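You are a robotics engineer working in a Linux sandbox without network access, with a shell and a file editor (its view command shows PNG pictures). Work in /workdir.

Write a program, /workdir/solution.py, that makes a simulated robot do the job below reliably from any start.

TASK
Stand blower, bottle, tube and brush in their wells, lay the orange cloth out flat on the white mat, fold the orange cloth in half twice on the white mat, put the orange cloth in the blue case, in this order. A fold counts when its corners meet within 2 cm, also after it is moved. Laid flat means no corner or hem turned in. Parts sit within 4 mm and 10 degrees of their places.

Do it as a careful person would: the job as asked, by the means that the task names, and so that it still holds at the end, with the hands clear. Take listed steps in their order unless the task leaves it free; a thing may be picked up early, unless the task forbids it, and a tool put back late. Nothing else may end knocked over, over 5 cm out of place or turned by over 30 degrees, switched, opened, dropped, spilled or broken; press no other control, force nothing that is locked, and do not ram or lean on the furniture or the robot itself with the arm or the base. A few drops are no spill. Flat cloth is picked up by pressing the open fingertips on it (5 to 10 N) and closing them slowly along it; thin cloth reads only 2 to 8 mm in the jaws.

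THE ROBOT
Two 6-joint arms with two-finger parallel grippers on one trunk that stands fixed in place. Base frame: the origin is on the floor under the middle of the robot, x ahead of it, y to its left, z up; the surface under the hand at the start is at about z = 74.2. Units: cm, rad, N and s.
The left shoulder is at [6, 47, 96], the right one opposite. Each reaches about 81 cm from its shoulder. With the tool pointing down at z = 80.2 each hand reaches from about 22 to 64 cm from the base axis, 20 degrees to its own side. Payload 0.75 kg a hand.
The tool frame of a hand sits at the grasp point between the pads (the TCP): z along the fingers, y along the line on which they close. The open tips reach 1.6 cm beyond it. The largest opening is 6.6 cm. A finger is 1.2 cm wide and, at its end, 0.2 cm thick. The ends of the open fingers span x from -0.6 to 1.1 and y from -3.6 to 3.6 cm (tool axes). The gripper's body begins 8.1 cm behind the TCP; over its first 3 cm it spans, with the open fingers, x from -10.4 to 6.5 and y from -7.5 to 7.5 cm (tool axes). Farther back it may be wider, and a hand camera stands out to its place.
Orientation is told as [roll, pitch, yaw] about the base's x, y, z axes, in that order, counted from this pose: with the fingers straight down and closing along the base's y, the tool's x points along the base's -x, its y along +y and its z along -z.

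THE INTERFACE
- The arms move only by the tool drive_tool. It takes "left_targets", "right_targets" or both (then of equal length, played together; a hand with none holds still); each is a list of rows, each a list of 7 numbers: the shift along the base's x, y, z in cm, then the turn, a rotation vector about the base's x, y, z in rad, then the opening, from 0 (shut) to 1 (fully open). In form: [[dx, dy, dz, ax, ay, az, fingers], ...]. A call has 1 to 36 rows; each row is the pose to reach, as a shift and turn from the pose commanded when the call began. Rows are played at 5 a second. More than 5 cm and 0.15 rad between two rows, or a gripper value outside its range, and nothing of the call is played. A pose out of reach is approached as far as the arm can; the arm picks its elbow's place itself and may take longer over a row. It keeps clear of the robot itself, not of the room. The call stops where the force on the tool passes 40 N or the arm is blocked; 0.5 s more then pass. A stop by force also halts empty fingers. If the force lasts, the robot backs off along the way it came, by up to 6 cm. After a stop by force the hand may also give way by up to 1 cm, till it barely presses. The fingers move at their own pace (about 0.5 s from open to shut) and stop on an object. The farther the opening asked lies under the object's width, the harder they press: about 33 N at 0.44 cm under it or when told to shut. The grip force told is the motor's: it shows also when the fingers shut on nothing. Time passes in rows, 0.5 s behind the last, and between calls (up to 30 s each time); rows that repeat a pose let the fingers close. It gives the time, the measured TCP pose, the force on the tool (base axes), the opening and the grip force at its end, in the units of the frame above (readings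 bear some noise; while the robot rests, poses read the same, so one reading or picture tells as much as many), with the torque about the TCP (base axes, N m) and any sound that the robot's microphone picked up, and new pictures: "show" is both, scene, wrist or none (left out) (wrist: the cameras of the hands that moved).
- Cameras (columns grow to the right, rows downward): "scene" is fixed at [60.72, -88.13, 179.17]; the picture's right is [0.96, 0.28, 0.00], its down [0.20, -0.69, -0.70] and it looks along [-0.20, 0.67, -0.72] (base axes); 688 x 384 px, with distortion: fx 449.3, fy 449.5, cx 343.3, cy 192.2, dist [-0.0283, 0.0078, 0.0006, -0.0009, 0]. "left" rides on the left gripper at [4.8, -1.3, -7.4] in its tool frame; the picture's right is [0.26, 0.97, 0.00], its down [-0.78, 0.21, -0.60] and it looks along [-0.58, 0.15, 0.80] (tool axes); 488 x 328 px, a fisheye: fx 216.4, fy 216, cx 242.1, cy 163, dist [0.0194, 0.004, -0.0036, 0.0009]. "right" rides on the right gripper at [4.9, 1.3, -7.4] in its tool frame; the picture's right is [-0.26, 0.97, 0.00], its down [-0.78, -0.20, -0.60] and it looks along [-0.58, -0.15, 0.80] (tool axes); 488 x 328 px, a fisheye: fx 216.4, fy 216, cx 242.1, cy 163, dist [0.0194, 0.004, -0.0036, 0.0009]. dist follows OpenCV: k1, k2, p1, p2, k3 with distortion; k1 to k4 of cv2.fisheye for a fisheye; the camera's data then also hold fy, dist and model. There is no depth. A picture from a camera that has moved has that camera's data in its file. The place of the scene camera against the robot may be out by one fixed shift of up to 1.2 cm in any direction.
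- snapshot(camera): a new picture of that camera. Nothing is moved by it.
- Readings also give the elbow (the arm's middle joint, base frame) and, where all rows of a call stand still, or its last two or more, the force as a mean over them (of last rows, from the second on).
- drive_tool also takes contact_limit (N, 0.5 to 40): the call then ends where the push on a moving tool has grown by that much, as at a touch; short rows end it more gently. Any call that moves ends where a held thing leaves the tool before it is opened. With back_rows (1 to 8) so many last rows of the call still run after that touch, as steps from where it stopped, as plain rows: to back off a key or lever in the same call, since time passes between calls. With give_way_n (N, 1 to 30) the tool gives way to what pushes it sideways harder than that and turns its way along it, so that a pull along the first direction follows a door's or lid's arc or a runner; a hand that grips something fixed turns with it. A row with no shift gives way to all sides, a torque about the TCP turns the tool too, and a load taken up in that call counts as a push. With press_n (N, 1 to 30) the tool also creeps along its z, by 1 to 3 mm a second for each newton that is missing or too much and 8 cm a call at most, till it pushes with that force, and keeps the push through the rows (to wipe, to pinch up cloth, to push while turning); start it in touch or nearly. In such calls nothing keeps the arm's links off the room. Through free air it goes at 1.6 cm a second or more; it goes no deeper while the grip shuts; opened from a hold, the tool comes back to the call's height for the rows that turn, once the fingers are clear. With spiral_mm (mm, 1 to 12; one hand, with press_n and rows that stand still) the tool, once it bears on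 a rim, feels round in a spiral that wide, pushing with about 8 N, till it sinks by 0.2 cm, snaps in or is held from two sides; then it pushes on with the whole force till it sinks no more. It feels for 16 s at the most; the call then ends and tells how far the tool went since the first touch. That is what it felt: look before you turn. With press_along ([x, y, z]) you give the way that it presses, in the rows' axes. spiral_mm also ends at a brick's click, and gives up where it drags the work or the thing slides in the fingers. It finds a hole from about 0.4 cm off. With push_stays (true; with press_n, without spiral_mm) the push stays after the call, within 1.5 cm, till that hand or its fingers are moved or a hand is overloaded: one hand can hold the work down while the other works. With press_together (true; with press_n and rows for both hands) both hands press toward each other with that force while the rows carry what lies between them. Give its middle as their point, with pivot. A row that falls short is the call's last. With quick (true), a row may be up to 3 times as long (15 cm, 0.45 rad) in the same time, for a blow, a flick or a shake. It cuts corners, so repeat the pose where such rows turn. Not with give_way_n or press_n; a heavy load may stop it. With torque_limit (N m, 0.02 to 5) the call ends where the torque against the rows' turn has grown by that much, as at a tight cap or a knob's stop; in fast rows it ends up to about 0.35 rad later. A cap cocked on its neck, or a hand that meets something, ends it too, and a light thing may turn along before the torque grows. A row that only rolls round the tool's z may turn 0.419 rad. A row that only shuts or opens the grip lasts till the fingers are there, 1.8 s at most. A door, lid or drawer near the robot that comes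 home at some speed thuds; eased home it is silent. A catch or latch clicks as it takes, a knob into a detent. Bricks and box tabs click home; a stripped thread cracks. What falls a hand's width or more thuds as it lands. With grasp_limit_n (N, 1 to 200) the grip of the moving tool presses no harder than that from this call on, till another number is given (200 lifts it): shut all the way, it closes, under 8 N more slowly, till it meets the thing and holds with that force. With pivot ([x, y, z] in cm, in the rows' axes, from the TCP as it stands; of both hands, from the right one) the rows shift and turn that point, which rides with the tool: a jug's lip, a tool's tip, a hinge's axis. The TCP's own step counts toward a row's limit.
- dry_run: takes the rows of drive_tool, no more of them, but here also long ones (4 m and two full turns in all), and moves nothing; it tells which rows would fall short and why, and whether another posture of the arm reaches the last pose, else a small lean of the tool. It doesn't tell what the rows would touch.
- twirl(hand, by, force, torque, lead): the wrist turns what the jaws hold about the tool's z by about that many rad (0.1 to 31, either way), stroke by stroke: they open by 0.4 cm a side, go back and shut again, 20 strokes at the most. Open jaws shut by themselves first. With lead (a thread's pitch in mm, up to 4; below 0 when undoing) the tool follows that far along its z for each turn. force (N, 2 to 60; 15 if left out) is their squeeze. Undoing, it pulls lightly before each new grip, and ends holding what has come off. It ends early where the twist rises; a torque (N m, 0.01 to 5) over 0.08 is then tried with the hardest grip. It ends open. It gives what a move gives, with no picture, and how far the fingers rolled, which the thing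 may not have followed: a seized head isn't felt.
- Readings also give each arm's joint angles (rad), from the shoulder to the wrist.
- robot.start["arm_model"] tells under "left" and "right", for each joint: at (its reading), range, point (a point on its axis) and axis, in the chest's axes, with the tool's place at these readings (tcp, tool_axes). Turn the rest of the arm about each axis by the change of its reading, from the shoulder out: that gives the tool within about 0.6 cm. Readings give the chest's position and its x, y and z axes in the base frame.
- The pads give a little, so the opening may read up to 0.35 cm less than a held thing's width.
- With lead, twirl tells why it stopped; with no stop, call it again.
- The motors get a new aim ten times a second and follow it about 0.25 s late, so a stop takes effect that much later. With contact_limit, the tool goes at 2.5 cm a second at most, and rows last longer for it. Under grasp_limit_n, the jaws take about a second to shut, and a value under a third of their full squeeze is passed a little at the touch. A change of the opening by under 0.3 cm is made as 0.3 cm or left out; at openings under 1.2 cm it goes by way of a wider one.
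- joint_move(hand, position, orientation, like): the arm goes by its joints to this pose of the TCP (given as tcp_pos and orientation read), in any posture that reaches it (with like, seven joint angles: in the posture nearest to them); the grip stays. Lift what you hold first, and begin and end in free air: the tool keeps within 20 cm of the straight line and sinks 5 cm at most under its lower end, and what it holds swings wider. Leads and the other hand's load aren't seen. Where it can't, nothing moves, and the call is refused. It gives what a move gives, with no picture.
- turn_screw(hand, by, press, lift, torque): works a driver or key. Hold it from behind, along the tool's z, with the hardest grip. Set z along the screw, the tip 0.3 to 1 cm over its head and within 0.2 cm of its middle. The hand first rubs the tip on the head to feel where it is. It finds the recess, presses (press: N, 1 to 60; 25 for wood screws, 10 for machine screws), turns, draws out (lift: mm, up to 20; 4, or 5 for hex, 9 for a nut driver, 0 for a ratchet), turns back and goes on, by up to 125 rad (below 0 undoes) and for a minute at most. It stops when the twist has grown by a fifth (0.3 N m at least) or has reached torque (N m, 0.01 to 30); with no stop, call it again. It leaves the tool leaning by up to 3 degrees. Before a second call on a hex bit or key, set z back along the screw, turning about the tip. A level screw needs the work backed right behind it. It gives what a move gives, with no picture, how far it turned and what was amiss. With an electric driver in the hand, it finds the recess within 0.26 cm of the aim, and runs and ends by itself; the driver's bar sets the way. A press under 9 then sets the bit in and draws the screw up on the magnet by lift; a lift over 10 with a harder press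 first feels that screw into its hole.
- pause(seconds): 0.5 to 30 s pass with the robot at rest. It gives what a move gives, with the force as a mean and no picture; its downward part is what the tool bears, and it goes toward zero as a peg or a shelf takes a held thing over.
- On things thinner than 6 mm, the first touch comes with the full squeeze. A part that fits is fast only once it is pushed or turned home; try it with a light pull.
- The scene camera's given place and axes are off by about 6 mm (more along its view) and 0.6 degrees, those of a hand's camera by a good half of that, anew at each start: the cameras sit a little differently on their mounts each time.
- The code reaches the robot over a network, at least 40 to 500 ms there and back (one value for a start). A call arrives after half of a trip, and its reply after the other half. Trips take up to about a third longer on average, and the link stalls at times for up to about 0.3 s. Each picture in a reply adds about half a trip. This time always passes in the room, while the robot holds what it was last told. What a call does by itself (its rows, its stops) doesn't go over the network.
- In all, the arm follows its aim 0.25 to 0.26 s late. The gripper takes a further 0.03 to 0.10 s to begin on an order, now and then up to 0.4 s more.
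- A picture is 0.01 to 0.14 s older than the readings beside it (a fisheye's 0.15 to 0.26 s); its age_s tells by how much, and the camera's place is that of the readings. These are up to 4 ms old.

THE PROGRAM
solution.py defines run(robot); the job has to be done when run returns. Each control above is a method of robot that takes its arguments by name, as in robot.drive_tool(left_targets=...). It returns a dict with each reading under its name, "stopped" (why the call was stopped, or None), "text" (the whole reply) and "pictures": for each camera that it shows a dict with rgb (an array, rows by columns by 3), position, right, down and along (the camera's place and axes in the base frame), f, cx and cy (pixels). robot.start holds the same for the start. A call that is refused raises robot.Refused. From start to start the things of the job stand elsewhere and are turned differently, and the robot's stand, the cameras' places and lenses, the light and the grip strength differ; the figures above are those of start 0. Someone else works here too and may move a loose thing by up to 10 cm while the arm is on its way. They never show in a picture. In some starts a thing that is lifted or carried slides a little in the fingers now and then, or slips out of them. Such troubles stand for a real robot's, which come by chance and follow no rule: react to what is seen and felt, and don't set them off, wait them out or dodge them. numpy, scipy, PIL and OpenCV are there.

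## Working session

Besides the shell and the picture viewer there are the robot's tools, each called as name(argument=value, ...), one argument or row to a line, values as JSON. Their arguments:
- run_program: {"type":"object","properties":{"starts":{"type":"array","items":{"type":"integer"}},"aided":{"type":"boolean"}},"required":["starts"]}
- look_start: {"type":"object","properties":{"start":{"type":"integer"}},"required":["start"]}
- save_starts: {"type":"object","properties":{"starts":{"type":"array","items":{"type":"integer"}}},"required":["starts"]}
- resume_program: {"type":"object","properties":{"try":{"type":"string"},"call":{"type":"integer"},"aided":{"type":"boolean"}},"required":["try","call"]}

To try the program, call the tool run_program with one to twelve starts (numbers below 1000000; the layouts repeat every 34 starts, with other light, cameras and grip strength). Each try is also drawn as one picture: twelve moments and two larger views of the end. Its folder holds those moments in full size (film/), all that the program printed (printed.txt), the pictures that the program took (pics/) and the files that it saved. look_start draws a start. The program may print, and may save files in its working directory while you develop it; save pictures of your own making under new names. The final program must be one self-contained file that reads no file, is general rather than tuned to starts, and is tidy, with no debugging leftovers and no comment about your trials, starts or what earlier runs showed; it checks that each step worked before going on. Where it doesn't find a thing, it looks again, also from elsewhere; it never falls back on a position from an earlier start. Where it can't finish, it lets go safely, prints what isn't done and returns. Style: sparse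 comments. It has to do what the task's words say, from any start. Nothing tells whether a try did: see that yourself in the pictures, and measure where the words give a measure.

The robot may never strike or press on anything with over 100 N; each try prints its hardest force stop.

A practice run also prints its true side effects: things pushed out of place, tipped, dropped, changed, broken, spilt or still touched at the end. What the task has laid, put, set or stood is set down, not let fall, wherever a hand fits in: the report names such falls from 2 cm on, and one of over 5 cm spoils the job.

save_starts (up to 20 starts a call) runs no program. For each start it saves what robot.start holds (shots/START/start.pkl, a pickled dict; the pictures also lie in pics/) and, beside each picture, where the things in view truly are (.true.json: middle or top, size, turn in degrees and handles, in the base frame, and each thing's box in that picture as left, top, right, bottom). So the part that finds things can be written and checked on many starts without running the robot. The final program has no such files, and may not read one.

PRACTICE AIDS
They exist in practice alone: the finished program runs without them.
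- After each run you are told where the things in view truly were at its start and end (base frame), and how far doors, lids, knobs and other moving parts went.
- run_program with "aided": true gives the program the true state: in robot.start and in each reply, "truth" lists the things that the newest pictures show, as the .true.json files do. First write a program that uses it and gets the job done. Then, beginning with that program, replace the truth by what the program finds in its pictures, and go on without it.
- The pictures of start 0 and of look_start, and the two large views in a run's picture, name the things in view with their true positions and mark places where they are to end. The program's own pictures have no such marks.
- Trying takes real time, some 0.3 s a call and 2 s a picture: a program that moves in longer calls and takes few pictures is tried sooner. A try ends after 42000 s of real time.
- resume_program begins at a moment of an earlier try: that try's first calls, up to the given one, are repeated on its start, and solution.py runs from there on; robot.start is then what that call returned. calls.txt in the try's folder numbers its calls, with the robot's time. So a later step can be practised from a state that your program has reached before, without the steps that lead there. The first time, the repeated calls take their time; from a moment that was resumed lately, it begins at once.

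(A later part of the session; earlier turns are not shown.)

View /workdir/runs/118_start87/sheet.png

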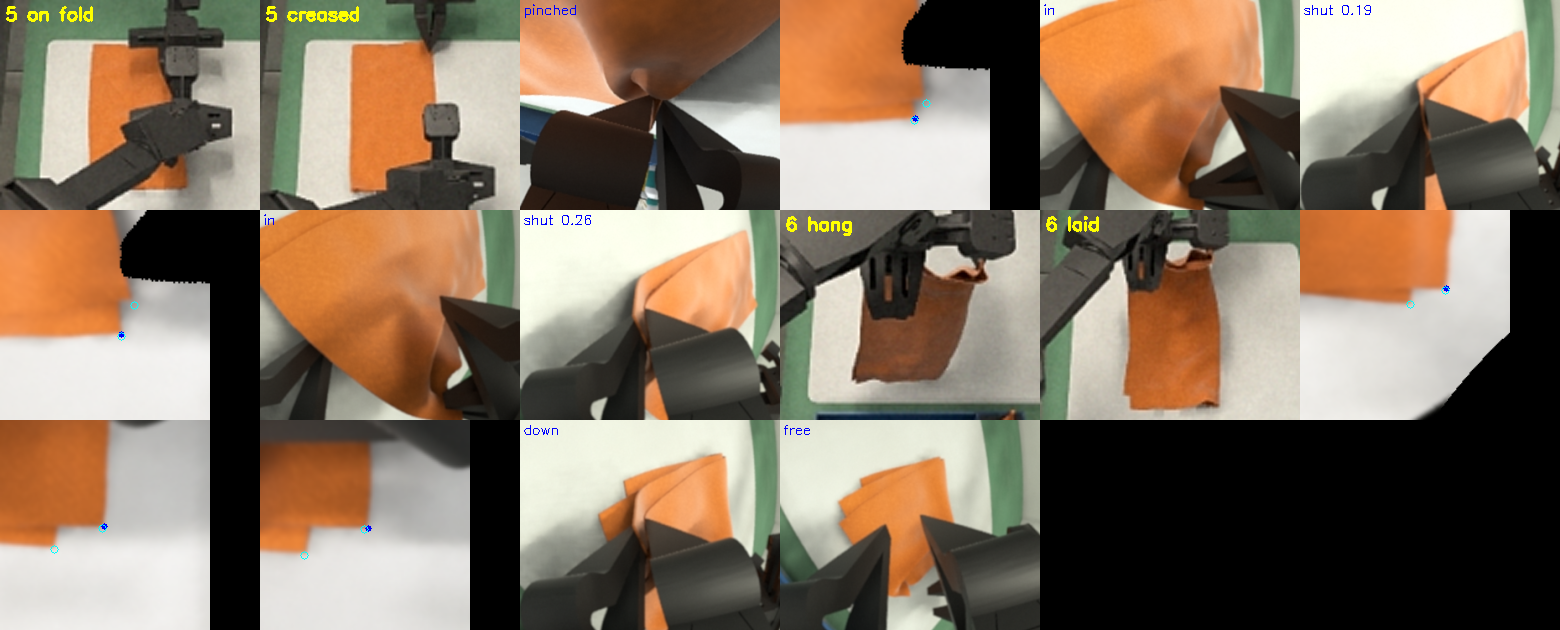

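```bash
cd /workdir && sed -n 344,370p dev.py; grep -l "two(c\|one(c" e*.py; wc -c e2[4-9].py e3*.py e4[0-9].py e5[0-3].py | tr '\n' ' '
```

```text
    for a in arms: big(c,tag,a)
def two(c,o,hem=2.0,fold=1.2,lean=.45,flip=0,end=1.0,press=9,back=.5,shift=0,low=2.0):
    nr,fr,fl,nl=q=o.quad(); L,R=c.arms
    u=unit(fr+fl-nr-nl); v=np.cross(UP,u); near,far=(nr+nl)/2+shift*v,(fr+fl)/2+shift*v
    G={R:Grip(near+hem*u,bearing(v)+flip*np.pi,6.5,lean=lean*u),L:Grip(far-fold*u,bearing(v),6.5)}
    assert all(c.can_take(a,g) for a,g in G.items())
    log('gap',hands_gap(G[L].pose,G[R].pose),[g.pose[1][:,2] for g in G.values()])
    c.pinch(G,press,200,0); rel(c,'pinch'); snap(c,'pinch',R)
    m=(G[L].point+G[R].point)/2; P={a:m+.98*(g.point-m) for a,g in G.items()}; e=end-m[1]
    def go(*w,b=0,**k): c.draw({a:[(P[a]+y*v+z*UP,g.closing) for y,z in w] for a,g in G.items()},step=1.5,leans={R:lean*u+b*v},**k)
    go((0,8)); rel(c,'up'); snap(c,'up',R)
    go((3,15),(e+17,15.5),rest=4); rel(c,'hang'); snap(c,'hang',R)
    go((e+15.5,12.5),(e+11,9.5),(e+4,4.5)); rel(c,'low')
    go((e,low),b=back); rel(c,'down'); snap(c,'down',R)
    c.release({R:-3*v+2.5*UP,L:-3*v+2.5*UP},{R:lean*u+back*v}); rel(c,'free')
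    c.cloth_at=m+(e+5)*v
    return seen(c,27)
def one(c,o,hem=3.0,shift=0,press=9,top=16,end=-13.5,start=4):
    nr,fr,fl,nl=q=o.quad(); L,R=c.arms
    u=unit(fr+fl-nr-nl); v=np.cross(UP,u); m=(nr+nl)/2+hem*u+shift*v
    g=Grip(m,bearing(v),6.5); assert c.can_take(R,g)
    c.pinch({R:g},press,200,0); rel(c,'pinch'); log(R.tip); snap(c,'pinch',R)
    def go(*w,lean=0,**k): c.draw({R:[(m+y*v+z*UP,g.closing) for y,z in w]},step=1.5,leans={R:lean*v},**k)
    go((0,8),(start,top+4),rest=4); rel(c,'hang'); snap(c,'hang',R)
    go((start-1,top+2),(start-5,top-4),(start-10,8.5),(end+3.5,5)); rel(c,'low'); snap(c,'low')
    go((end,2),lean=.5); rel(c,'down'); snap(c,'down',R)
    c.release({R:-3*v+2.5*UP},{R:.5*v}); rel(c,'free')
e34.py
e35.py
  595 e24.py  1430 e25.py   438 e26.py  1239 e27.py   397 e28.py   438 e29.py  1122 e3.py  1993 e30.py  1597 e31.py  1614 e32.py  1253 e33.py   196 e34.py   196 e35.py   234 e36.py   345 e37.py   907 e38.py  2317 e39.py  3099 e40.py   466 e41.py  1315 e42.py  1161 e43.py   663 e44.py  3106 e45.py  3265 e46.py  1041 e47.py   554 e48.py  3397 e49.py  3144 e50.py  3598 e51.py  3663 e52.py  4850 e53.py 49633 total 
```

```bash
cd /workdir && for d in runs/0[5-9]*_start3; do echo "$d $(grep -c . $d/log.txt) $(grep VARIANT $d/log.txt | head -1 | cut -c16-90) | $(grep -E 'pairs|max' $d/log.txt | tail -1 | grep -oE '^ *[a-zA-Z]+|pairs \[[^]]*\]|max [0-9.]+' | tr '\n' ' ')"; done 2>/dev/null | cut -c6-190
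```

```text
050_start3 24  |    sides pairs [1.41 0.59 2.12 3.46 1.48 2.05] 
051_start3 24  |    sides pairs [1.04 0.88 1.08 1.62 1.53 0.78] 
052_start3 28  |    sides pairs [29.8   0.69 29.4   0.85 30.21 29.  ] 
053_start3 13  |    sides pairs [29.8   0.69 29.4   0.85 30.21 29.  ] 
054_start3 14  |    sides pairs [3.7  0.52 1.41 4.26 3.79 1.02] 
055_start3 13  |    sides pairs [0.51 0.82 2.17 1.8  1.08 2.22] 
056_start3 70  |   pinched pairs [20.48 18.45 10.   23.22 31.53  8.78] 
057_start3 13  | 
058_start3 10 {'stop': 3.0, 'rise': 0.5} | free pairs [1.22 0.93 0.88 2.09 1.73 0.89] 
059_start3 9 {'stop': 3.0} | free pairs [0.42 3.33 3.22 4.3  3.54 4.42] 
060_start3 9 {'stop': 0, 'w': 5.0} | free pairs [1.41 1.81 4.71 2.39 3.14 3.01] 
061_start3 10 {'stop': 3.0, 'rise': 1.2, 'shift': 0.3} | free pairs [1.65 0.95 1.84 1.27 2.23 1.43] 
062_start3 9 {'stop': 3.3, 'rise': 1.0, 'hem': 4.5, 'shift': 0.3} | free pairs [1.09 3.06 2.87 2.09 2.4  1.44] 
063_start3 9 {'stop': 3.0, 'rise': 1.0, 'hem': 2.8, 'shift': 0.1} | free pairs [1.12 1.26 1.44 1.8  2.05 0.73] 
064_start3 9 {'stop': 3.0, 'rise': 1.8, 'hem': 2.0} | free pairs [3.8  1.15 1.54 4.4  4.69 0.9 ] 
065_start3 8 {'stop': 2.5, 'rise': 1.2, 'hem': 2.0, 'w': 5.0} | free pairs [25.27 13.99  3.43 12.47 11.41 13.16] 
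066_start3 8 {'stop': 4.0, 'rise': 1.2, 'hem': 2.0} | free pairs [17.06 19.23 10.21  7.23  3.81 10.3 ] 
067_start3 11 {} | free pairs [27.2   0.71 26.7   0.83 27.5  26.41] 
068_start3 22 {} | free pairs [ 1.93  1.45 15.81 13.2   2.91 14.45] 
069_start3 36 {} | down pairs [3.56 0.78 4.88 1.89 3.77 4.91] 
070_start3 17 {} |    sides pairs [3.27 1.85 3.26 1.91 5.06 1.56] 
071_start3 26 {} |    sides pairs [1.1  0.87 1.91 0.49 1.66 1.2 ] 
073_start3 14 {'at': 'near', 'sq': 15, 'hold': 20} | stroke pairs [27.9  24.88 28.57 28.64 38.67 38.92] 
074_start3 18 {'at': 'near', 'sq': 200, 'hold': 20} | press pairs [29.12 29.4  29.46 28.71 41.88 40.62] 
075_start3 18 {'at': 'near', 'sq': 3, 'hold': 1} | press pairs [29.16 29.52 29.33 28.63 41.93 40.53] 
076_start3 17 {'at': 'near', 'sq': 0, 'to': 0.7, 'hold': 1} | press pairs [29.18 29.66 29.39 28.56 41.91 40.65] 
077_start3 11 {'far': [-1], 'flip': 1} | laid pairs [29.61 29.11 27.6  29.24 41.3  40.39] 
078_start3 11 {'far': [1], 'flip': -1} | laid pairs [25.42 20.63 29.56 18.27 32.96 34.18] 
079_start3 19 {'far': 1} |   pinched pairs [29.22 29.22 26.5  28.15 39.81 40.11] 
080_start3 12 {'far': -1} | 
081_start3 83 {'far': 1} | square pairs [28.81 29.61 26.93 26.43 41.23 37.62] 
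082_start3 39 {'seq': [[1, 0.3, 1.4], [-1, 1.4, 0.3], [1, 2.2, 0.8], [-1, 0.8, 2.2]]} | laid pairs [18.52 10.93 26.78 24.87 24.98 16.88] 
083_start3 40 {'in': 2, 'seq': [[1, 0.3, 1.4], [-1, 1.4, 0.3], [1, 2.2, 0.8], [-1, 0.8, 2 | laid pairs [22.53 28.94 28.1  25.7  36.79 37.41] 
084_start3 39 {'in': 2, 'out': 2, 'seq': [[1, 0.7, 1.4], [-1, 1.4, 0.7], [1, 0.7, 0.7], [ | laid pairs [23.15 26.86 18.51 25.33 35.62 30.74] 
085_start3 39 {'in': 2, 'unpinch': 4.0, 'rate': 1.5, 'seq': [[1, 0.7, 1.4], [-1, 1.4, 0.7 | laid pairs [28.41 23.72 26.95 26.1  37.14 37.28] 
086_start3 29 {'slant': 0.6, 'end': [4, 4]} | corners pairs [4.04 1.12 5.18 2.17 3.1  6.07] 
087_start3 29 {'slant': 0.6, 'end': [4, 4]} | corners pairs [0.55 0.41 1.61 1.99 0.9  1.62] 
088_start3 32 {'far': 1} | laid pairs [29.3  29.26 22.81 26.6  36.92 39.15] 
089_start3 39 {} |    sides pairs [4.07 0.51 2.69 2.25 4.03 2.51] 
090_start3 23 {} |    sides pairs [2.38 2.02 2.29 2.34 4.37 1.  ] 
091_start3 24 {'stop': 2.0, 'tent': 2.0} |    sides pairs [1.22 1.18 1.36 2.11 2.26 1.42] 
092_start3 31 {} |    sides pairs [27.8   0.86 27.43  0.6  27.81 27.41] 
093_start3 35 {'flank': 0} |    sides pairs [3.45 1.37 2.44 1.72 3.82 1.89] 
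094_start3 34 {'stop': 1.5} |    sides pairs [3.14 1.99 3.76 1.45 5.12 1.83] 
095_start3 36 {'w': 4.3, 'tilt': 0.72, 'away': 0.6, 'a': 6} | A max 16.8 
096_start3 33 {} |    sides pairs [6.15 1.45 2.81 6.84 4.97 1.64] 
097_start3 36 {} |    sides pairs [1.35 0.62 1.33 0.67 0.92 1.52] 
098_start3 51 {} |    sides pairs [2.14 0.88 2.06 0.88 1.26 2.93] 
099_start3 40 {} |    sides pairs [0.64 4.61 4.44 1.24 5.25 0.88] 
```

```bash
cd /workdir && cat e31.py; for r in 047 048 049 050 051 054 055; do echo == $r; grep -vE "^SEEN|down \[|closing|sides|pinched" runs/${r}_start3/log.txt | sed -E 's/pairs \[[^]]*\]//' | cut -c1-170 | tail -8; done
```

```text
def run(robot):
    e=Exp(robot,'/workdir/runs/029_start3/packed')
    def body(c):
        c.cloth_at=c.mat.point(-6,-3); o=seen(c,32); nr,fr,fl,nl=q=o.quad(); L,R=c.arms
        u=unit(fr+fl-nr-nl); v=np.cross(UP,u); m=q.mean(0)-.7*u
        g=Grip(m,bearing(v),6.5); assert c.can_take(R,g)
        c.pinch({R:g},9,200); rel(c,'pinch'); snap(c,'pinch',R)
        def go(*w,lean=0,**k): c.draw({R:[(m+y*v+z*UP,g.closing) for y,z in w]},step=1.5,leans={R:lean*v},**k)
        go((0,8),(3,15.5),rest=4); rel(c,'hang'); snap(c,'hang',R)
        go((1,13),(-3,10),(-9,5)); rel(c,'low'); snap(c,'low')
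        go((-13.5,2),lean=.5); rel(c,'down'); snap(c,'down',R)
        c.release({R:-3*v+2.5*UP},{R:.5*v}); rel(c,'free')
        o=seen(c,27); c.park(L); log('CALL',c.ncalls)
        nr,fr,fl,nl=o.quad(); inward=unit(nl+fl-nr-fr); f=4.5; w=5.8
        g=Grip((nr+fr)/2+(f-w/2)*inward,bearing(inward),w,w/2*inward,slope=.03); assert c.can_take(R,g)
        c.pinch({R:g},5,200); rel(c,'pinch'); snap(c,'pinch',R)
        K=c.case; cl=g.closing+wrap(K.yaw+np.pi/2-g.closing)
        def at(d,z): return K.point(0,K.HALF-d,K.FLOOR+z),cl
        c.draw({R:[(R.tip+7.5*UP+inward,g.closing)]},step=1.2); rel(c,'up'); snap(c,'up',R)
        c.draw({R:[at(0,8.5),at(5,8)]},step=1.2); rel(c,'wall'); snap(c,'wall')
        c.draw({R:[at(11,5.5)]},step=1.2); rel(c,'over'); snap(c,'over')
        LL={R:.5*K.R[:,1]}
        c.draw({R:[at(15,2)]},step=1.2,leans=LL); rel(c,'down')
        c.release({R:2.5*(UP-K.R[:,1])},LL); rel(c,'free'); c.cloth_at=K.point(0,0,74.4); seen(c,27)
    record(e.c,robot,body)
== 047
  back own [[29.8, -13.7, 74.3], [28.2, 15.4, 74.3], [28.0, 14.7, 75.2], [28.8, -12.9, 75.0]] open 0.5 top 75.9  [1.95, 1.95]
EDGE left f 2 slope 0.2 F 5 open 0.1 0.1 33.1 
   z [0.1 0.1 6.7 0.8] moved [-0.1   1.01  1.71  0.  ] from tip [26.12  8.12  1.64 25.28] [28.53  7.13 25.79  1.41 26.66 27.81]
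  back own [[29.7, -13.6, 74.3], [28.5, 15.6, 74.3], [29.0, 16.3, 74.3], [28.7, -12.8, 75.0]] open 0.5 top 75.9  [1.98, 6.35]
STOP 65 stopped in row 3 (right hand): the held thing left the tool; the commanded pose is now the measured one
EDGE right f 3 slope 0.2 F 5 open 1.9 0.23 32.8 
   z [4.4 0.1 0.2 5.2] moved [ 0.1  -0.69 -0.79 -0.7 ] from tip [ 1.1  24.31 24.88  2.12] [24.63  0.62 25.51  1.02 25.2  24.95]
  back own [[28.8, -13.7, 74.3], [27.2, 12.9, 74.3], [27.3, 13.5, 74.4], [28.7, -14.6, 75.1]] open 0.48 top 76.5  [1.98, 1.95]
== 048
           ~~~~~~~~~~~^^^^^^^^^^^^^^^^^^^^^^^^^^^^^^^
  File "solution.py", line 587, in follow
    plans = {arm: arm.rows([path[i] for i in part], openings[arm][part]) for arm, path in paths.items()}
                  ~~~~~~~~^^^^^^^^^^^^^^^^^^^^^^^^^^^^^^^^^^^^^^^^^^^^^^
  File "solution.py", line 538, in rows
    raise OutOfReach(f"the {self.name} hand cannot reach {np.round(p)}")
<run_path>.OutOfReach: the right hand cannot reach [ 28. -11.  87.]

== 049
  in [-0.8  -0.51  0.35] [-2.2  1.6  0.6] [-0.1 -0.5  0.1 -0.1 -0.5  0.2]
TRY left push 3 slope 0.6 F 3 open 0.3 0.28 5.8 z [0.1 7.1] moved [-0.4  1.1] from tip [7.69 1.31] pair 7.58
    back [ 0.4  1.9  0.   0.3  1.8 -0.2]
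  landed [ 0.22 -0.    0.2 ] [-4.5  3.8  8.6]
  in [ 0.24 -0.73  0.28] [-2.6  1.7  2.5] [ 0.  -0.6  0.   0.1 -0.3  0.1]
  in [ 0.48 -2.87  0.19] [-2.6  2.9  8. ] [ 0.4 -2.6  0.   0.3 -2.3 -0.2]
TRY left push 3 slope 0.9 F 3 open 0.75 0.8 15.1 z [0.1 7. ] moved [3.  2.7] from tip [8.55 2.32] pair 7.94
    back [ 0.2  4.4 -0.2  0.9  5.6 -0.3]
== 050
free mid [28.97  0.51] 0:(0.4 1.6 0.1) 1:(0.2 0.7 0.2) 2:(-0.5 0.7 0.3) 3:(-0.2 -3.1 0.1)  [] top 77.0
CALL [30]
pinch mid [28.79  1.03] 0:(0.5 1.8 0.1) 1:(0.1 0.7 0.2) 2:(-0.5 0.4 0.5) 3:(-0.1 -3.0 0.1)  [(0.3, 32.5)] top 77.9
up mid [28.57 -0.87] 0:(0.2 1.8 0.1) 1:(0.0 0.6 0.2) 2:(-0.5 0.6 0.8) 3:(0.2 -3.1 0.9)  [(0.3, 32.8)] top 84.2
wall mid [ 29.37 -13.02] 0:(0.4 1.4 0.1) 1:(0.1 0.1 0.4) 2:(-0.4 0.2 0.6) 3:(-0.2 -1.6 1.8)  [(0.3, 33.1)] top 85.3
over mid [ 28.52 -19.59] 0:(0.2 1.5 0.3) 1:(0.1 0.1 0.4) 2:(-0.2 0.4 0.9) 3:(-0.0 -2.0 0.6)  [(0.3, 32.7)] top 82.7
down mid [ 29.04 -20.52] 0:(0.4 1.5 0.3) 1:(0.2 0.1 0.4) 2:(-0.2 0.3 0.8) 3:(-0.2 -1.8 0.6)  [(0.3, 33.1)] top 78.8
free mid [ 29.07 -20.47] 0:(0.3 1.5 0.4) 1:(0.1 0.1 0.4) 2:(-0.2 0.2 0.9) 3:(-0.3 -1.9 0.6)  [] top 77.5
== 051
free mid [28.97 -1.97] 0:(-0.4 0.0 0.1) 1:(0.3 1.3 0.1) 2:(-0.4 2.0 0.2) 3:(0.4 -3.4 0.3)  [] top 77.1
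CALL [30]
pinch mid [29.19 -1.32] 0:(-0.3 1.2 0.1) 1:(0.2 1.4 0.2) 2:(-0.4 1.3 0.7) 3:(0.5 -3.8 0.1)  [(0.82, 24.8)] top 77.6
up mid [28.87 -2.49] 0:(-0.4 0.7 0.1) 1:(0.2 1.0 0.2) 2:(-0.5 1.0 0.7) 3:(0.6 -2.9 0.3)  [(0.62, 18.2)] top 84.2
wall mid [ 29.59 -13.77] 0:(-0.2 0.4 0.2) 1:(0.2 -0.2 0.8) 2:(-0.4 0.4 1.5) 3:(0.4 -0.7 0.7)  [(0.62, 18.2)] top 85.5
over mid [ 29.02 -19.62] 0:(-0.0 0.9 0.3) 1:(0.3 -0.0 0.5) 2:(-0.2 -0.0 1.2) 3:(-0.0 -0.8 0.3)  [(0.62, 18.8)] top 82.8
down mid [ 28.92 -21.29] 0:(0.1 1.0 0.4) 1:(0.3 -0.1 0.7) 2:(-0.2 -0.1 1.2) 3:(-0.1 -0.6 0.4)  [(0.6, 18.2)] top 78.4
free mid [ 28.92 -21.29] 0:(0.1 1.0 0.5) 1:(0.3 -0.0 0.7) 2:(-0.2 -0.2 1.4) 3:(-0.1 -0.6 0.4)  [] top 76.6
== 054
gap 1.27 [([ 0.39, -0.  , -0.92]), ([ 0., -0., -1.])]
pinch mid [28.89  2.81] 0:(0.1 -12.8 0.1) 1:(0.3 12.2 0.1) 2:(-0.2 11.8 0.5) 3:(-0.2 -11.2 0.1)  [(0.9, 20.3), (0.35, 33.4)] top 77.0
up mid [29.32  1.56] 0:(1.4 -9.9 0.1) 1:(-0.8 9.2 0.1) 2:(-1.3 9.0 0.7) 3:(0.8 -8.3 0.1)  [(0.3, 33.3), (0.35, 33.2)] top 83.7
hang mid [30.22 19.23] 0:(2.0 -2.4 1.5) 1:(-0.7 0.9 4.4) 2:(-1.5 2.8 4.9) 3:(0.3 -1.4 3.8)  [(0.3, 33.1), (0.35, 32.7)] top 92.5
low mid [29.39 15.76] 0:(1.8 0.1 0.1) 1:(-0.4 0.2 0.1) 2:(-1.3 0.6 1.3) 3:(-0.1 -0.9 0.5)  [(0.3, 32.8), (0.35, 32.9)] top 81.3
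down mid [29.79 14.03] 0:(2.2 1.8 0.1) 1:(-0.7 -0.4 0.1) 2:(-1.0 -0.1 0.4) 3:(-0.5 -1.4 0.2)  [(0.3, 32.8), (0.35, 32.7)] top 78.6
free mid [29.79 14.06] 0:(2.2 1.9 0.1) 1:(-0.7 -0.4 0.1) 2:(-1.0 -0.1 0.4) 3:(-0.5 -1.4 0.2)  [] top 76.5
== 055
pinch mid [27.72  3.71] 0:(-0.0 -12.8 0.1) 1:(0.4 12.2 0.1) 2:(-0.1 12.2 0.5) 3:(-0.2 -11.4 0.1)  [(0.88, 27.8)] top 76.2
[32.1   2.84 74.35]
hang mid [28.02  6.93] 0:(0.5 -0.8 4.9) 1:(0.4 -0.1 5.0) 2:(-1.3 1.7 5.7) 3:(0.5 -0.9 6.6)  [(0.8, 26.3)] top 94.1
low mid [26.32  0.86] 0:(0.7 -1.0 0.1) 1:(1.1 0.5 0.1) 2:(-1.6 1.9 0.5) 3:(-0.1 -1.4 1.0)  [(0.82, 26.3)] top 81.4
down mid [25.09 -0.02] 0:(0.3 0.4 0.1) 1:(-0.0 0.7 0.2) 2:(-0.6 0.4 0.6) 3:(0.3 -1.4 0.2)  [(0.8, 25.5)] top 78.4
free mid [25.07  0.03] 0:(0.3 0.3 0.1) 1:(0.0 0.7 0.2) 2:(-0.7 0.4 0.5) 3:(0.3 -1.5 0.2)  [] top 76.4
```

```bash
cd /workdir && grep -n -E "57[0-9]\.[0-9]|58[0-2]\.[0-9]" runs/118_start87/calls.txt | cut -c1-110; cat > e61.py <<'E'
def mid_fold(c,o,w=4.0,hem=2.5,fold=1.5,press=8,two=1,lean=.45,sq=15,top=17,slack=.95):
    nr,fr,fl,nl=o.quad(); L,R=c.arms
    u=unit(fr+fl-nr-nl); v=np.cross(UP,u); near,far=(nr+nl)/2,(fr+fl)/2
    G={L:Grip(far-fold*u,bearing(v),w),R:Grip(near+hem*u,bearing(v),w,lean=lean*u)} if two else {R:Grip(near+hem*u,bearing(v),w)}
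    assert all(c.can_take(a,g) for a,g in G.items())
    if two: log('gap',arms_gap({a:g.pose for a,g in G.items()}),[g.pose[1][:,2] for g in G.values()])
    c.hover(G); c.pinch(G,press,sq); tell(c,'pinch'); snap(c,'pinch',*G)
    m=np.mean([a.tip for a in G],0); P={a:at_height(m+slack*(a.tip-m),MAT_Z) for a in G}; e=c.mat.centre[1]+3-m[1]
    def go(*w,b=0,**k): c.draw({a:[(P[a]+y*v+z*UP,g.closing) for y,z in w] for a,g in G.items()},step=1.5,leans={R:two*lean*u+b*v},**k)
    go((0,8)); tell(c,'up'); snap(c,'up',R)
    go((0,top),(e-18,top),rest=4); tell(c,'hang'); snap(c,'hang',R)
    go((e-16.5,14),(e-13,11),(e-4,4)); tell(c,'low')
    go((e,1.3)); tell(c,'down'); snap(c,'down',R)
    c.release({a:4*v for a in G},{R:two*lean*u}); tell(c,'FOLDED')
    c.cloth_at=m+(e-6)*v
    o=seen(c,27); SNAPS.append(draw_note(NOTES[-1],0,210,12,o)); sheet(SNAPS,'sheet.png',6); return o
def run(robot):
    e=Exp(robot,'/workdir/runs/116_start87/packed'); V.update(popq()); log('SEEN 0 VARIANT',V)
    def body(c):
        c.cloth_at=c.mat.point(-4,3); o=seen(c,32); tell(c,'half')
        mid_fold(c,o,**V)
    record(e.c,robot,body)
E
echo '[{}]' > queue.json; ./build.sh e61.py; cat t5.py | head -20
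```

```text
359:359 570.4 s drive_tool
360:360 570.5 s snapshot
361:361 573.9 s drive_tool
362:362 574.0 s snapshot
363:363 576.0 s drive_tool
364:364 578.4 s drive_tool
365:365 578.5 s snapshot
366:366 578.6 s snapshot
367:367 582.5 s drive_tool
from lib import *
c=restore(Job,None,'/workdir/runs/029_start3/packed'); c.misses=0
class O:
    def __init__(s,centre,yaw=0):
        s.centre=centre; s.vertices=[]; s.yw=yaw
        for k in range(4):
            v=object.__new__(Vertex); v.outward=heading(yaw+(k-1.5)*np.pi/2); v.point=centre+21*v.outward; v.angle=np.pi/2
            v.ways=[heading(bearing(v.outward)+a) for a in (2.356,-2.356)]; s.vertices.append(v)
    def depth(s,p): return [14.9-np.abs((p-s.centre)@rot(UP*s.yw))[:2].max()]
m0=c.mat.centre.copy(); p0=c.case.place.copy(); f0=[i.foot.copy() for i in c.items]
def at(m):
    c.mat=Mat(m,0); d=c.mat.centre-m0; c.case=Case(*(p0+[d[0],d[1],0]))
    for i,f in zip(c.items,f0): i.foot=f+d
MATS=((38.5,1),(38.5,6),(38.5,11),(43.5,1),(43.5,6),(48.5,1),(53.5,1))
if __name__=='__main__':
  for m in MATS:
    at(m)
    for off in ((2,0),(-3,0),(-3,-4),(-3,4)):
        o=O(c.mat.point(*off)); out=[]
        for k,name in enumerate(('right','far','left','near')):
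```

```bash
cd /workdir && sed -i 's/else {R:Grip(near+hem\*u,bearing(v),w)}/else {L:Grip(near+hem*u,bearing(v),w)}/; s/snap(c,\(.[a-z]*.\),R)/snap(c,\1,[*G][-1])/g' e61.py && sed -i 's/p0+\[d\[0\],d\[1\],0\]/p0+[d[0],d[1],0,0]/' t5.py && ./build.sh e61.py && cat > t.py <<'E'
from lib import *
c=restore(Job,None,'/workdir/runs/116_start87/packed'); L,R=c.arms
n=load('runs/118_start87/note05'); o=Outline(n['views'],n['centre']); nr,fr,fl,nl=o.quad()
u=unit(fr+fl-nr-nl); v=np.cross(UP,u); near,far=(nr+nl)/2,(fr+fl)/2; print(near,far)
G={L:Grip(far-1.5*u,bearing(v),4),R:Grip(near+2.5*u,bearing(v),4,lean=.45*u)}
print([c.can_take(a,g) for a,g in G.items()],[g.pose and (g.pose[1][:,2],c.room(g.pose)) for g in G.values()]); print(arms_gap({a:g.pose for a,g in G.items()}))
E
python3 t.py
```

```text
[32.4   8.76 74.2 ] [46.77  8.94 74.2 ]
[True, False] [(array([ 0.,  0., -1.]), np.float64(8.299999999999997)), None]Traceback (most recent call last):
  File "/workdir/t.py", line 6, in <module>
    print([c.can_take(a,g) for a,g in G.items()],[g.pose and (g.pose[1][:,2],c.room(g.pose)) for g in G.values()]); print(arms_gap({a:g.pose for a,g in G.items()}))
                                                                                                                          ~~~~~~~~^^^^^^^^^^^^^^^^^^^^^^^^^^^^^^^^^
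  File "/workdir/lib.py", line 1617, in arms_gap
    for arm, (p, R) in poses.items():
             ^^^^^^
TypeError: cannot unpack non-iterable NoneType object
```

```bash
cd /workdir && echo '[{"two":0,"hem":4.0,"w":4.5,"press":9,"top":19},{"two":0,"hem":6.5,"w":6.0,"press":9,"top":19},{"two":0,"hem":2.5,"w":6.0,"press":9,"top":19}]' > queue.json; cat > show.sh <<'E'
#!/bin/bash
cd /workdir; f=""
for r in "$@"; do d=$(ls -d runs/${r}*|head -1); echo == $d; grep -vE "^SEEN [1-9]|^SEEN 0 [0-9]|closing|pinched mid|STEP|shape|true mid" $d/log.txt | sed -E 's/ own .*//; s/ \[5[0-9.]*, -[0-9.]*\]$//' | cut -c1-190; f="$f $d/sheet.png"; done
python3 mont.py 1 1 $f
E
chmod +x show.sh; cat mont.py
```

```text
import sys,cv2,numpy as np
cols=int(sys.argv[1]); sc=float(sys.argv[2])
ims=[]
for f in sys.argv[3:]:
    im=cv2.imread(f); im=cv2.resize(im,None,fx=sc,fy=sc,interpolation=cv2.INTER_CUBIC if sc>1 else cv2.INTER_AREA); cv2.putText(im,'/'.join(f.split('/')[1::2]),(3,12),0,.4,(0,255,255),1); ims.append(im)
H=max(i.shape[0] for i in ims); W=max(i.shape[1] for i in ims)
ims=[cv2.copyMakeBorder(i,0,H-i.shape[0],0,W-i.shape[1],0) for i in ims]
while len(ims)%cols: ims.append(ims[0]*0)
cv2.imwrite('v/a.png',np.vstack([np.hstack(ims[i:i+cols]) for i in range(0,len(ims),cols)]))
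```

resume_program(
  try="118_start87",
  call=366,
  aided=true,
)

```text
start 87: the program ran to its end; ended at 624 s after 29 calls; force stops 0; side effects: none; picture: runs/119_start87/film.png
truly, at the start (base frame, cm): black air blower middle [51.4, 39.2, 79.4], turned -174.0 degrees; white spray bottle middle [42.5, 44.8, 79.1], turned 87.0 degrees; yellow swab tube middle [43.1, 33.6, 78.2], turned -69.0 degrees; red keyboard brush middle [61.8, 29.5, 78.6], turned -78.0 degrees; orange cloth middle [31.5, 41.8, 76.1], its own corners [[27.1, 40.1, 74.1], [35.9, 37.2, 74.1], [32.4, 35.3, 82.7], [29.9, 56.0, 74.3]], 22% lying open; white mat top [43.5, 6.0, 74.2], turned -90.0 degrees; blue case top [37.0, -27.5, 74.4], turned -90.0 degrees; blue case middle [40.2, -27.5, 75.5], turned -90.0 degrees
truly, at the end (base frame, cm): black air blower middle [51.6, -19.5, 79.8], turned 100.0 degrees; white spray bottle middle [51.5, -25.9, 79.5], turned 16.0 degrees; yellow swab tube middle [51.6, -31.3, 78.6], turned -112.0 degrees; red keyboard brush middle [51.6, -36.1, 79.0], turned -122.0 degrees; orange cloth middle [38.0, 0.1, 75.6], its own corners [[45.9, 5.0, 74.3], [32.6, -3.6, 76.2], [30.8, -3.4, 76.0], [33.0, -8.1, 75.3]], 25% lying open; white mat top [43.5, 6.0, 74.2], turned -90.0 degrees; blue case top [37.0, -27.5, 74.4], turned -90.0 degrees; blue case middle [40.2, -27.5, 75.5], turned -90.0 degrees
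```

resume_program(
  try="118_start87",
  call=366,
  aided=true,
)

```text
start 87: the program ran to its end; ended at 626 s after 28 calls; force stops 0; side effects: none; picture: runs/120_start87/film.png
truly, at the start (base frame, cm): black air blower middle [51.4, 39.2, 79.4], turned -174.0 degrees; white spray bottle middle [42.5, 44.8, 79.1], turned 87.0 degrees; yellow swab tube middle [43.1, 33.6, 78.2], turned -69.0 degrees; red keyboard brush middle [61.8, 29.5, 78.6], turned -78.0 degrees; orange cloth middle [31.5, 41.8, 76.1], its own corners [[27.1, 40.1, 74.1], [35.9, 37.2, 74.1], [32.4, 35.3, 82.7], [29.9, 56.0, 74.3]], 22% lying open; white mat top [43.5, 6.0, 74.2], turned -90.0 degrees; blue case top [37.0, -27.5, 74.4], turned -90.0 degrees; blue case middle [40.2, -27.5, 75.5], turned -90.0 degrees
truly, at the end (base frame, cm): black air blower middle [51.6, -19.5, 79.8], turned 100.0 degrees; white spray bottle middle [51.5, -25.9, 79.5], turned 16.0 degrees; yellow swab tube middle [51.6, -31.3, 78.6], turned -112.0 degrees; red keyboard brush middle [51.6, -36.1, 79.0], turned -122.0 degrees; orange cloth middle [39.8, 4.3, 75.1], its own corners [[35.6, -5.4, 75.4], [35.5, -1.1, 74.3], [33.2, -1.1, 75.7], [36.7, -4.1, 75.6]], 26% lying open; white mat top [43.5, 6.0, 74.2], turned -90.0 degrees; blue case top [37.0, -27.5, 74.4], turned -90.0 degrees; blue case middle [40.2, -27.5, 75.5], turned -90.0 degrees
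```

resume_program(
  try="118_start87",
  call=366,
  aided=true,
)

```text
start 87: the program ran to its end; ended at 622 s after 28 calls; force stops 0; side effects: none; picture: runs/121_start87/film.png
truly, at the start (base frame, cm): black air blower middle [51.4, 39.2, 79.4], turned -174.0 degrees; white spray bottle middle [42.5, 44.8, 79.1], turned 87.0 degrees; yellow swab tube middle [43.1, 33.6, 78.2], turned -69.0 degrees; red keyboard brush middle [61.8, 29.5, 78.6], turned -78.0 degrees; orange cloth middle [31.5, 41.8, 76.1], its own corners [[27.1, 40.1, 74.1], [35.9, 37.2, 74.1], [32.4, 35.3, 82.7], [29.9, 56.0, 74.3]], 22% lying open; white mat top [43.5, 6.0, 74.2], turned -90.0 degrees; blue case top [37.0, -27.5, 74.4], turned -90.0 degrees; blue case middle [40.2, -27.5, 75.5], turned -90.0 degrees
truly, at the end (base frame, cm): black air blower middle [51.6, -19.5, 79.8], turned 100.0 degrees; white spray bottle middle [51.5, -25.9, 79.5], turned 16.0 degrees; yellow swab tube middle [51.6, -31.3, 78.6], turned -112.0 degrees; red keyboard brush middle [51.6, -36.1, 79.0], turned -122.0 degrees; orange cloth middle [35.4, 2.7, 75.2], its own corners [[28.4, 1.7, 74.3], [30.0, 0.1, 74.3], [25.0, 0.6, 75.1], [25.5, 1.0, 74.3]], 27% lying open; white mat top [43.5, 6.0, 74.2], turned -90.0 degrees; blue case top [37.0, -27.5, 74.4], turned -90.0 degrees; blue case middle [40.2, -27.5, 75.5], turned -90.0 degrees
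```

```bash
cd /workdir; ./show.sh 119 120 121
```

```text
== runs/119_start87
SEEN 0 VARIANT {'two': 0, 'hem': 4.0, 'w': 4.5, 'press': 9, 'top': 19}
   sides [14.36 29.63 14.41 29.16] [0.3  0.18 0.08 0.43] 0.1 pairs [ 0.37 29.61  0.91 29.3  29.32 29.6 ]
  half     0:(-11.4 17.5 0.1) 1:(-11.2 17.8 0.2) 2:(-11.2 -11.8 1.1) 3:(-11.3 -11.8 0.2) max 29.6 [6.6, 6.6] R (-2.5 -12.5 25.1) L (-2.4 18.4 26.0) top 75.3
  down [-0.01 -0.33 -0.43 74.42 13.5 ]
STOP 10 stopped in row 5 (left hand): the held thing left the tool; the commanded pose is now the measured one
  pinch    0:(-11.9 15.7 0.1) 1:(-12.0 14.8 0.3) 2:(-11.9 -10.2 0.8) 3:(-11.2 -11.9 0.2) max 27.6 [0.2, 6.6] R (-12.9 -43.9 26.4) L (-6.9 2.3 0.2) top 76.9
  up       0:(-11.9 15.8 0.1) 1:(-12.9 12.4 0.1) 2:(-14.4 -6.1 0.3) 3:(-11.2 -12.0 0.2) max 27.8 [0.2, 6.6] R (-12.9 -43.9 26.4) L (-7.3 2.8 6.7) top 82.7
  hang     0:(0.8 -1.0 0.1) 1:(-9.8 -17.3 5.8) 2:(-9.9 -17.7 6.0) 3:(-11.1 -13.8 0.1) max 20.7 [0.2, 6.6] R (-12.9 -43.9 26.4) L (-6.7 -15.2 19.1) top 94.7
  low      0:(1.4 -0.8 0.1) 1:(-10.3 -13.6 1.3) 2:(-12.2 -13.6 1.5) 3:(-11.1 -13.9 0.1) max 18.7 [0.2, 6.6] R (-12.9 -43.9 26.4) L (-6.8 -1.0 4.0) top 79.9
  down     0:(2.4 -1.0 0.1) 1:(-10.9 -9.5 2.0) 2:(-12.7 -9.4 1.8) 3:(-10.5 -14.0 1.1) max 18.3 [0.2, 6.6] R (-12.9 -43.9 26.4) L (-6.8 3.0 1.5) top 80.2
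  FOLDED   0:(2.4 -1.0 0.1) 1:(-10.9 -9.6 2.0) 2:(-12.7 -9.4 1.8) 3:(-10.5 -14.1 1.1) max 18.4 [2.01, 6.6] R (-12.9 -43.9 26.4) L (-6.9 7.2 8.5) top 80.2
   sides [12.38 10.41 16.63 19.69] [2.57 1.3  0.35 1.11] 2.4 pairs [15.95  1.82  5.24 18.41 17.36  4.61]
== runs/120_start87
SEEN 0 VARIANT {'two': 0, 'hem': 6.5, 'w': 6.0, 'press': 9, 'top': 19}
   sides [14.38 29.65 14.4  29.15] [0.3  0.23 0.04 0.45] 0.09 pairs [ 0.37 29.61  0.91 29.3  29.32 29.6 ]
  half     0:(-11.4 17.5 0.1) 1:(-11.2 17.8 0.2) 2:(-11.2 -11.8 1.1) 3:(-11.3 -11.8 0.2) max 29.6 [6.6, 6.6] R (-2.5 -12.5 25.1) L (-2.4 18.4 26.0) top 75.3
  down [ 0.14 -0.37 -0.73 74.46 16.1 ]
  pinch    0:(-10.9 15.4 0.1) 1:(-10.8 15.3 0.3) 2:(-10.1 -9.0 1.2) 3:(-10.2 -9.0 0.2) max 24.4 [0.66, 6.6] R (-12.9 -43.9 26.3) L (-4.6 2.7 0.2) top 78.1
  up       0:(-10.4 14.4 0.1) 1:(-10.2 13.3 0.3) 2:(-10.8 -6.0 0.6) 3:(-10.7 -5.9 0.1) max 20.4 [0.31, 6.6] R (-12.9 -43.9 26.3) L (-5.2 3.2 6.6) top 83.5
  hang     0:(-5.4 -17.1 3.3) 1:(-5.7 -15.9 5.2) 2:(-8.4 -19.9 8.4) 3:(-4.9 -18.5 6.6) max 6.5 [0.31, 6.6] R (-12.9 -43.9 26.4) L (-4.4 -15.6 19.6) top 96.1
  low      0:(-7.7 -14.2 1.0) 1:(-7.5 -10.0 0.1) 2:(-10.2 -11.5 1.9) 3:(-6.6 -13.4 1.4) max 4.3 [0.31, 6.6] R (-12.9 -43.9 26.4) L (-4.5 -0.8 3.6) top 80.1
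  down     0:(-7.8 -11.3 1.4) 1:(-8.0 -7.1 0.1) 2:(-10.5 -8.5 1.9) 3:(-6.8 -10.4 1.6) max 4.4 [0.31, 6.6] R (-12.9 -43.9 26.4) L (-4.6 3.0 1.5) top 78.3
  FOLDED   0:(-7.9 -11.4 1.2) 1:(-8.0 -7.1 0.1) 2:(-10.3 -7.1 1.5) 3:(-6.8 -10.1 1.4) max 4.9 [2.01, 6.6] R (-12.9 -43.9 26.4) L (-4.8 7.2 8.3) top 77.0
   sides [13.94 14.57 15.21 17.9 ] [1.41 2.3  0.98 1.  ] 2.19 pairs [4.44 2.69 4.61 1.71 4.93 3.48]
== runs/121_start87
SEEN 0 VARIANT {'two': 0, 'hem': 2.5, 'w': 6.0, 'press': 9, 'top': 19}
   sides [14.37 29.7  14.4  29.14] [0.33 0.23 0.12 0.42] 0.13 pairs [ 0.37 29.61  0.91 29.3  29.32 29.6 ]
  half     0:(-11.4 17.5 0.1) 1:(-11.2 17.8 0.2) 2:(-11.2 -11.8 1.1) 3:(-11.3 -11.8 0.2) max 29.6 [6.6, 6.6] R (-2.5 -12.6 25.1) L (-2.4 18.4 25.9) top 75.3
  down [ 0.13 -0.1  -0.25 74.44 11.  ]
  pinch    0:(-13.0 13.8 0.1) 1:(-12.9 13.3 0.3) 2:(-13.6 -8.6 1.1) 3:(-13.6 -8.8 0.2) max 22.6 [0.41, 6.6] R (-12.8 -43.8 26.4) L (-8.7 2.7 0.3) top 77.1
  up       0:(-14.0 11.9 0.1) 1:(-14.0 11.4 0.3) 2:(-16.3 -4.6 0.4) 3:(-16.3 -4.4 0.1) max 16.7 [0.39, 6.6] R (-12.8 -43.8 26.4) L (-9.2 3.3 6.6) top 83.5
  hang     0:(-12.8 -14.2 7.5) 1:(-11.3 -14.6 7.8) 2:(-15.8 -16.1 9.2) 3:(-14.5 -13.4 8.7) max 4.9 [0.39, 6.6] R (-12.8 -43.8 26.4) L (-8.6 -15.4 19.4) top 95.9
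  low      0:(-13.8 -8.1 0.1) 1:(-12.4 -9.5 0.1) 2:(-17.1 -9.6 0.4) 3:(-16.8 -9.2 0.1) max 4.7 [0.39, 6.6] R (-12.8 -43.8 26.4) L (-8.5 -0.9 3.7) top 80.6
  down     0:(-15.1 -4.3 0.1) 1:(-13.5 -6.0 0.1) 2:(-18.3 -5.4 0.9) 3:(-17.9 -5.0 0.1) max 4.9 [0.39, 6.6] R (-12.8 -43.8 26.4) L (-8.7 3.0 1.5) top 78.3
  FOLDED   0:(-15.1 -4.3 0.1) 1:(-13.5 -5.9 0.1) 2:(-18.5 -5.4 0.9) 3:(-18.0 -5.0 0.1) max 5.1 [1.99, 6.6] R (-12.8 -43.8 26.4) L (-8.8 7.1 8.4) top 77.0
   sides [14.37 13.91 14.26 15.9 ] [0.18 0.25 0.48 1.21] 0.76 pairs [2.26 5.09 1.02 2.98 3.66 4.59]
```

View /workdir/v/a.png

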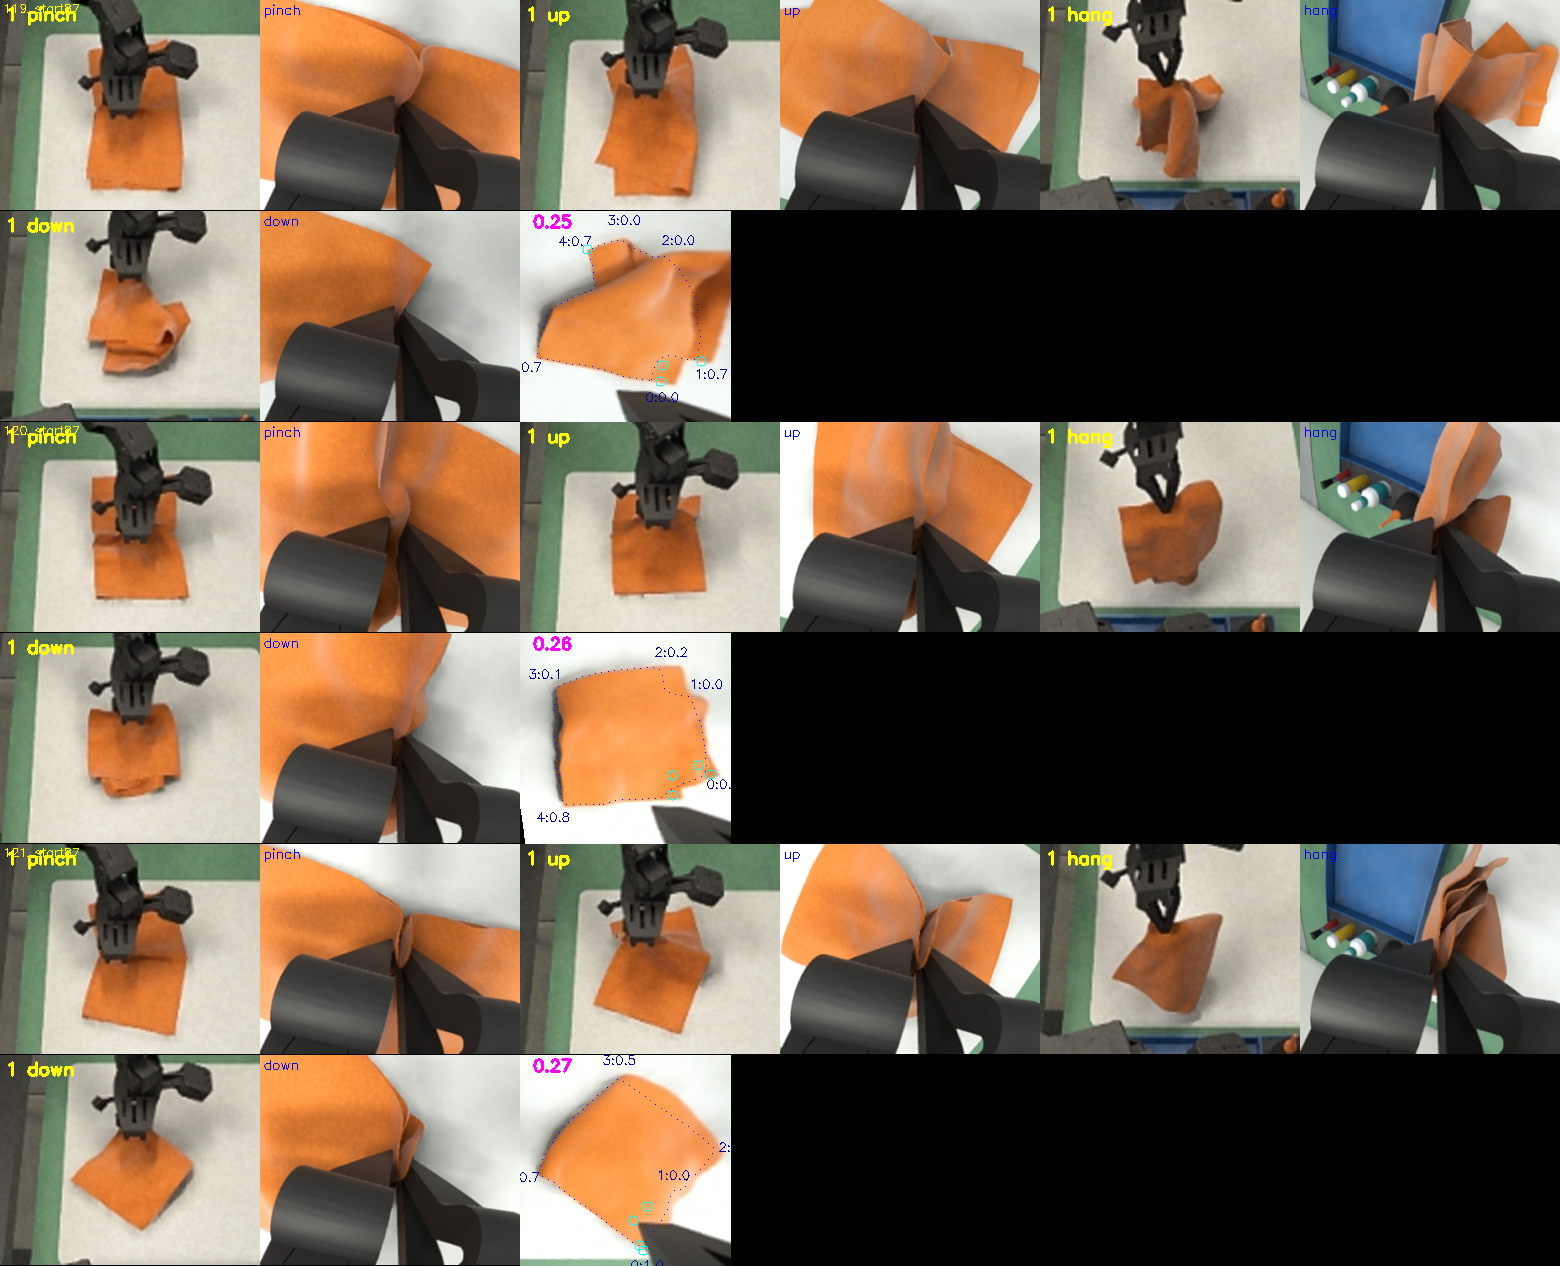

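```bash
cd /workdir && cat > t.py <<'E'
from lib import *
c=restore(Job,None,'/workdir/runs/116_start87/packed'); L,R=c.arms
n=load('runs/118_start87/note05'); o=Outline(n['views'],n['centre']); e=Edge(o)
gl=next(g for g in e.grips(2.4) if c.can_take(L,g))
for al in (2,3,4):
 for lean in (0,.3,.5,.7):
  for flip in (0,1):
    w=4.8; g=Grip(e.loose+al*e.along+(3.5-w/2)*e.inward,bearing(e.inward)+flip*np.pi,w,w/2*e.inward,lean*e.along)
    ok=c.can_take(R,g); print(al,lean,flip,ok,round(arms_gap({L:gl.pose,R:g.pose}),1),R.inverse(*g.pose))
E
python3 t.py
```

```text
2 0 0 True -0.1 [0.97 0.81 1.34 0.05 0.99 0.94]
2 0 1 True 3.2 [ 0.98  0.8   1.35  0.04  0.98 -2.19]
2 0.3 0 True 3.1 [ 1.08  0.74  1.52 -0.34  0.78  1.32]
2 0.3 1 True 5.2 [ 1.09  0.74  1.53 -0.34  0.77 -1.81]
2 0.5 0 True 5.9 [ 1.16  0.73  1.61 -0.68  0.73  1.66]
2 0.5 1 False 6.7 [ 1.17  0.73  1.61 -0.69  0.73 -1.46]
2 0.7 0 False 8.1 [ 1.23  0.76  1.66 -1.01  0.78  2.01]
2 0.7 1 False 8.3 [ 1.24  0.77  1.66 -1.01  0.78 -1.12]
3 0 0 True -0.8 [0.95 0.83 1.31 0.05 1.01 0.92]
3 0 1 True 2.4 [ 0.96  0.82  1.32  0.04  1.   -2.21]
3 0.3 0 True 2.1 [ 1.06  0.75  1.5  -0.33  0.78  1.29]
3 0.3 1 True 4.6 [ 1.07  0.75  1.51 -0.34  0.78 -1.84]
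3 0.5 0 True 5.0 [ 1.14  0.74  1.59 -0.67  0.73  1.64]
3 0.5 1 True 6.0 [ 1.15  0.74  1.59 -0.68  0.73 -1.49]
3 0.7 0 True 7.4 [ 1.21  0.77  1.64 -1.01  0.77  1.99]
3 0.7 1 False 7.5 [ 1.22  0.77  1.65 -1.01  0.77 -1.14]
4 0 0 True -1.4 [0.94 0.85 1.27 0.05 1.03 0.91]
4 0 1 True 1.6 [ 0.95  0.84  1.28  0.04  1.02 -2.23]
4 0.3 0 True 1.2 [ 1.05  0.76  1.47 -0.33  0.79  1.26]
4 0.3 1 True 4.2 [ 1.05  0.76  1.48 -0.33  0.78 -1.86]
4 0.5 0 True 4.0 [ 1.12  0.75  1.57 -0.67  0.73  1.61]
4 0.5 1 True 5.3 [ 1.13  0.75  1.57 -0.67  0.73 -1.52]
4 0.7 0 True 6.8 [ 1.19  0.78  1.63 -1.01  0.77  1.97]
4 0.7 1 False 6.8 [ 1.2   0.78  1.63 -1.01  0.77 -1.16]
```

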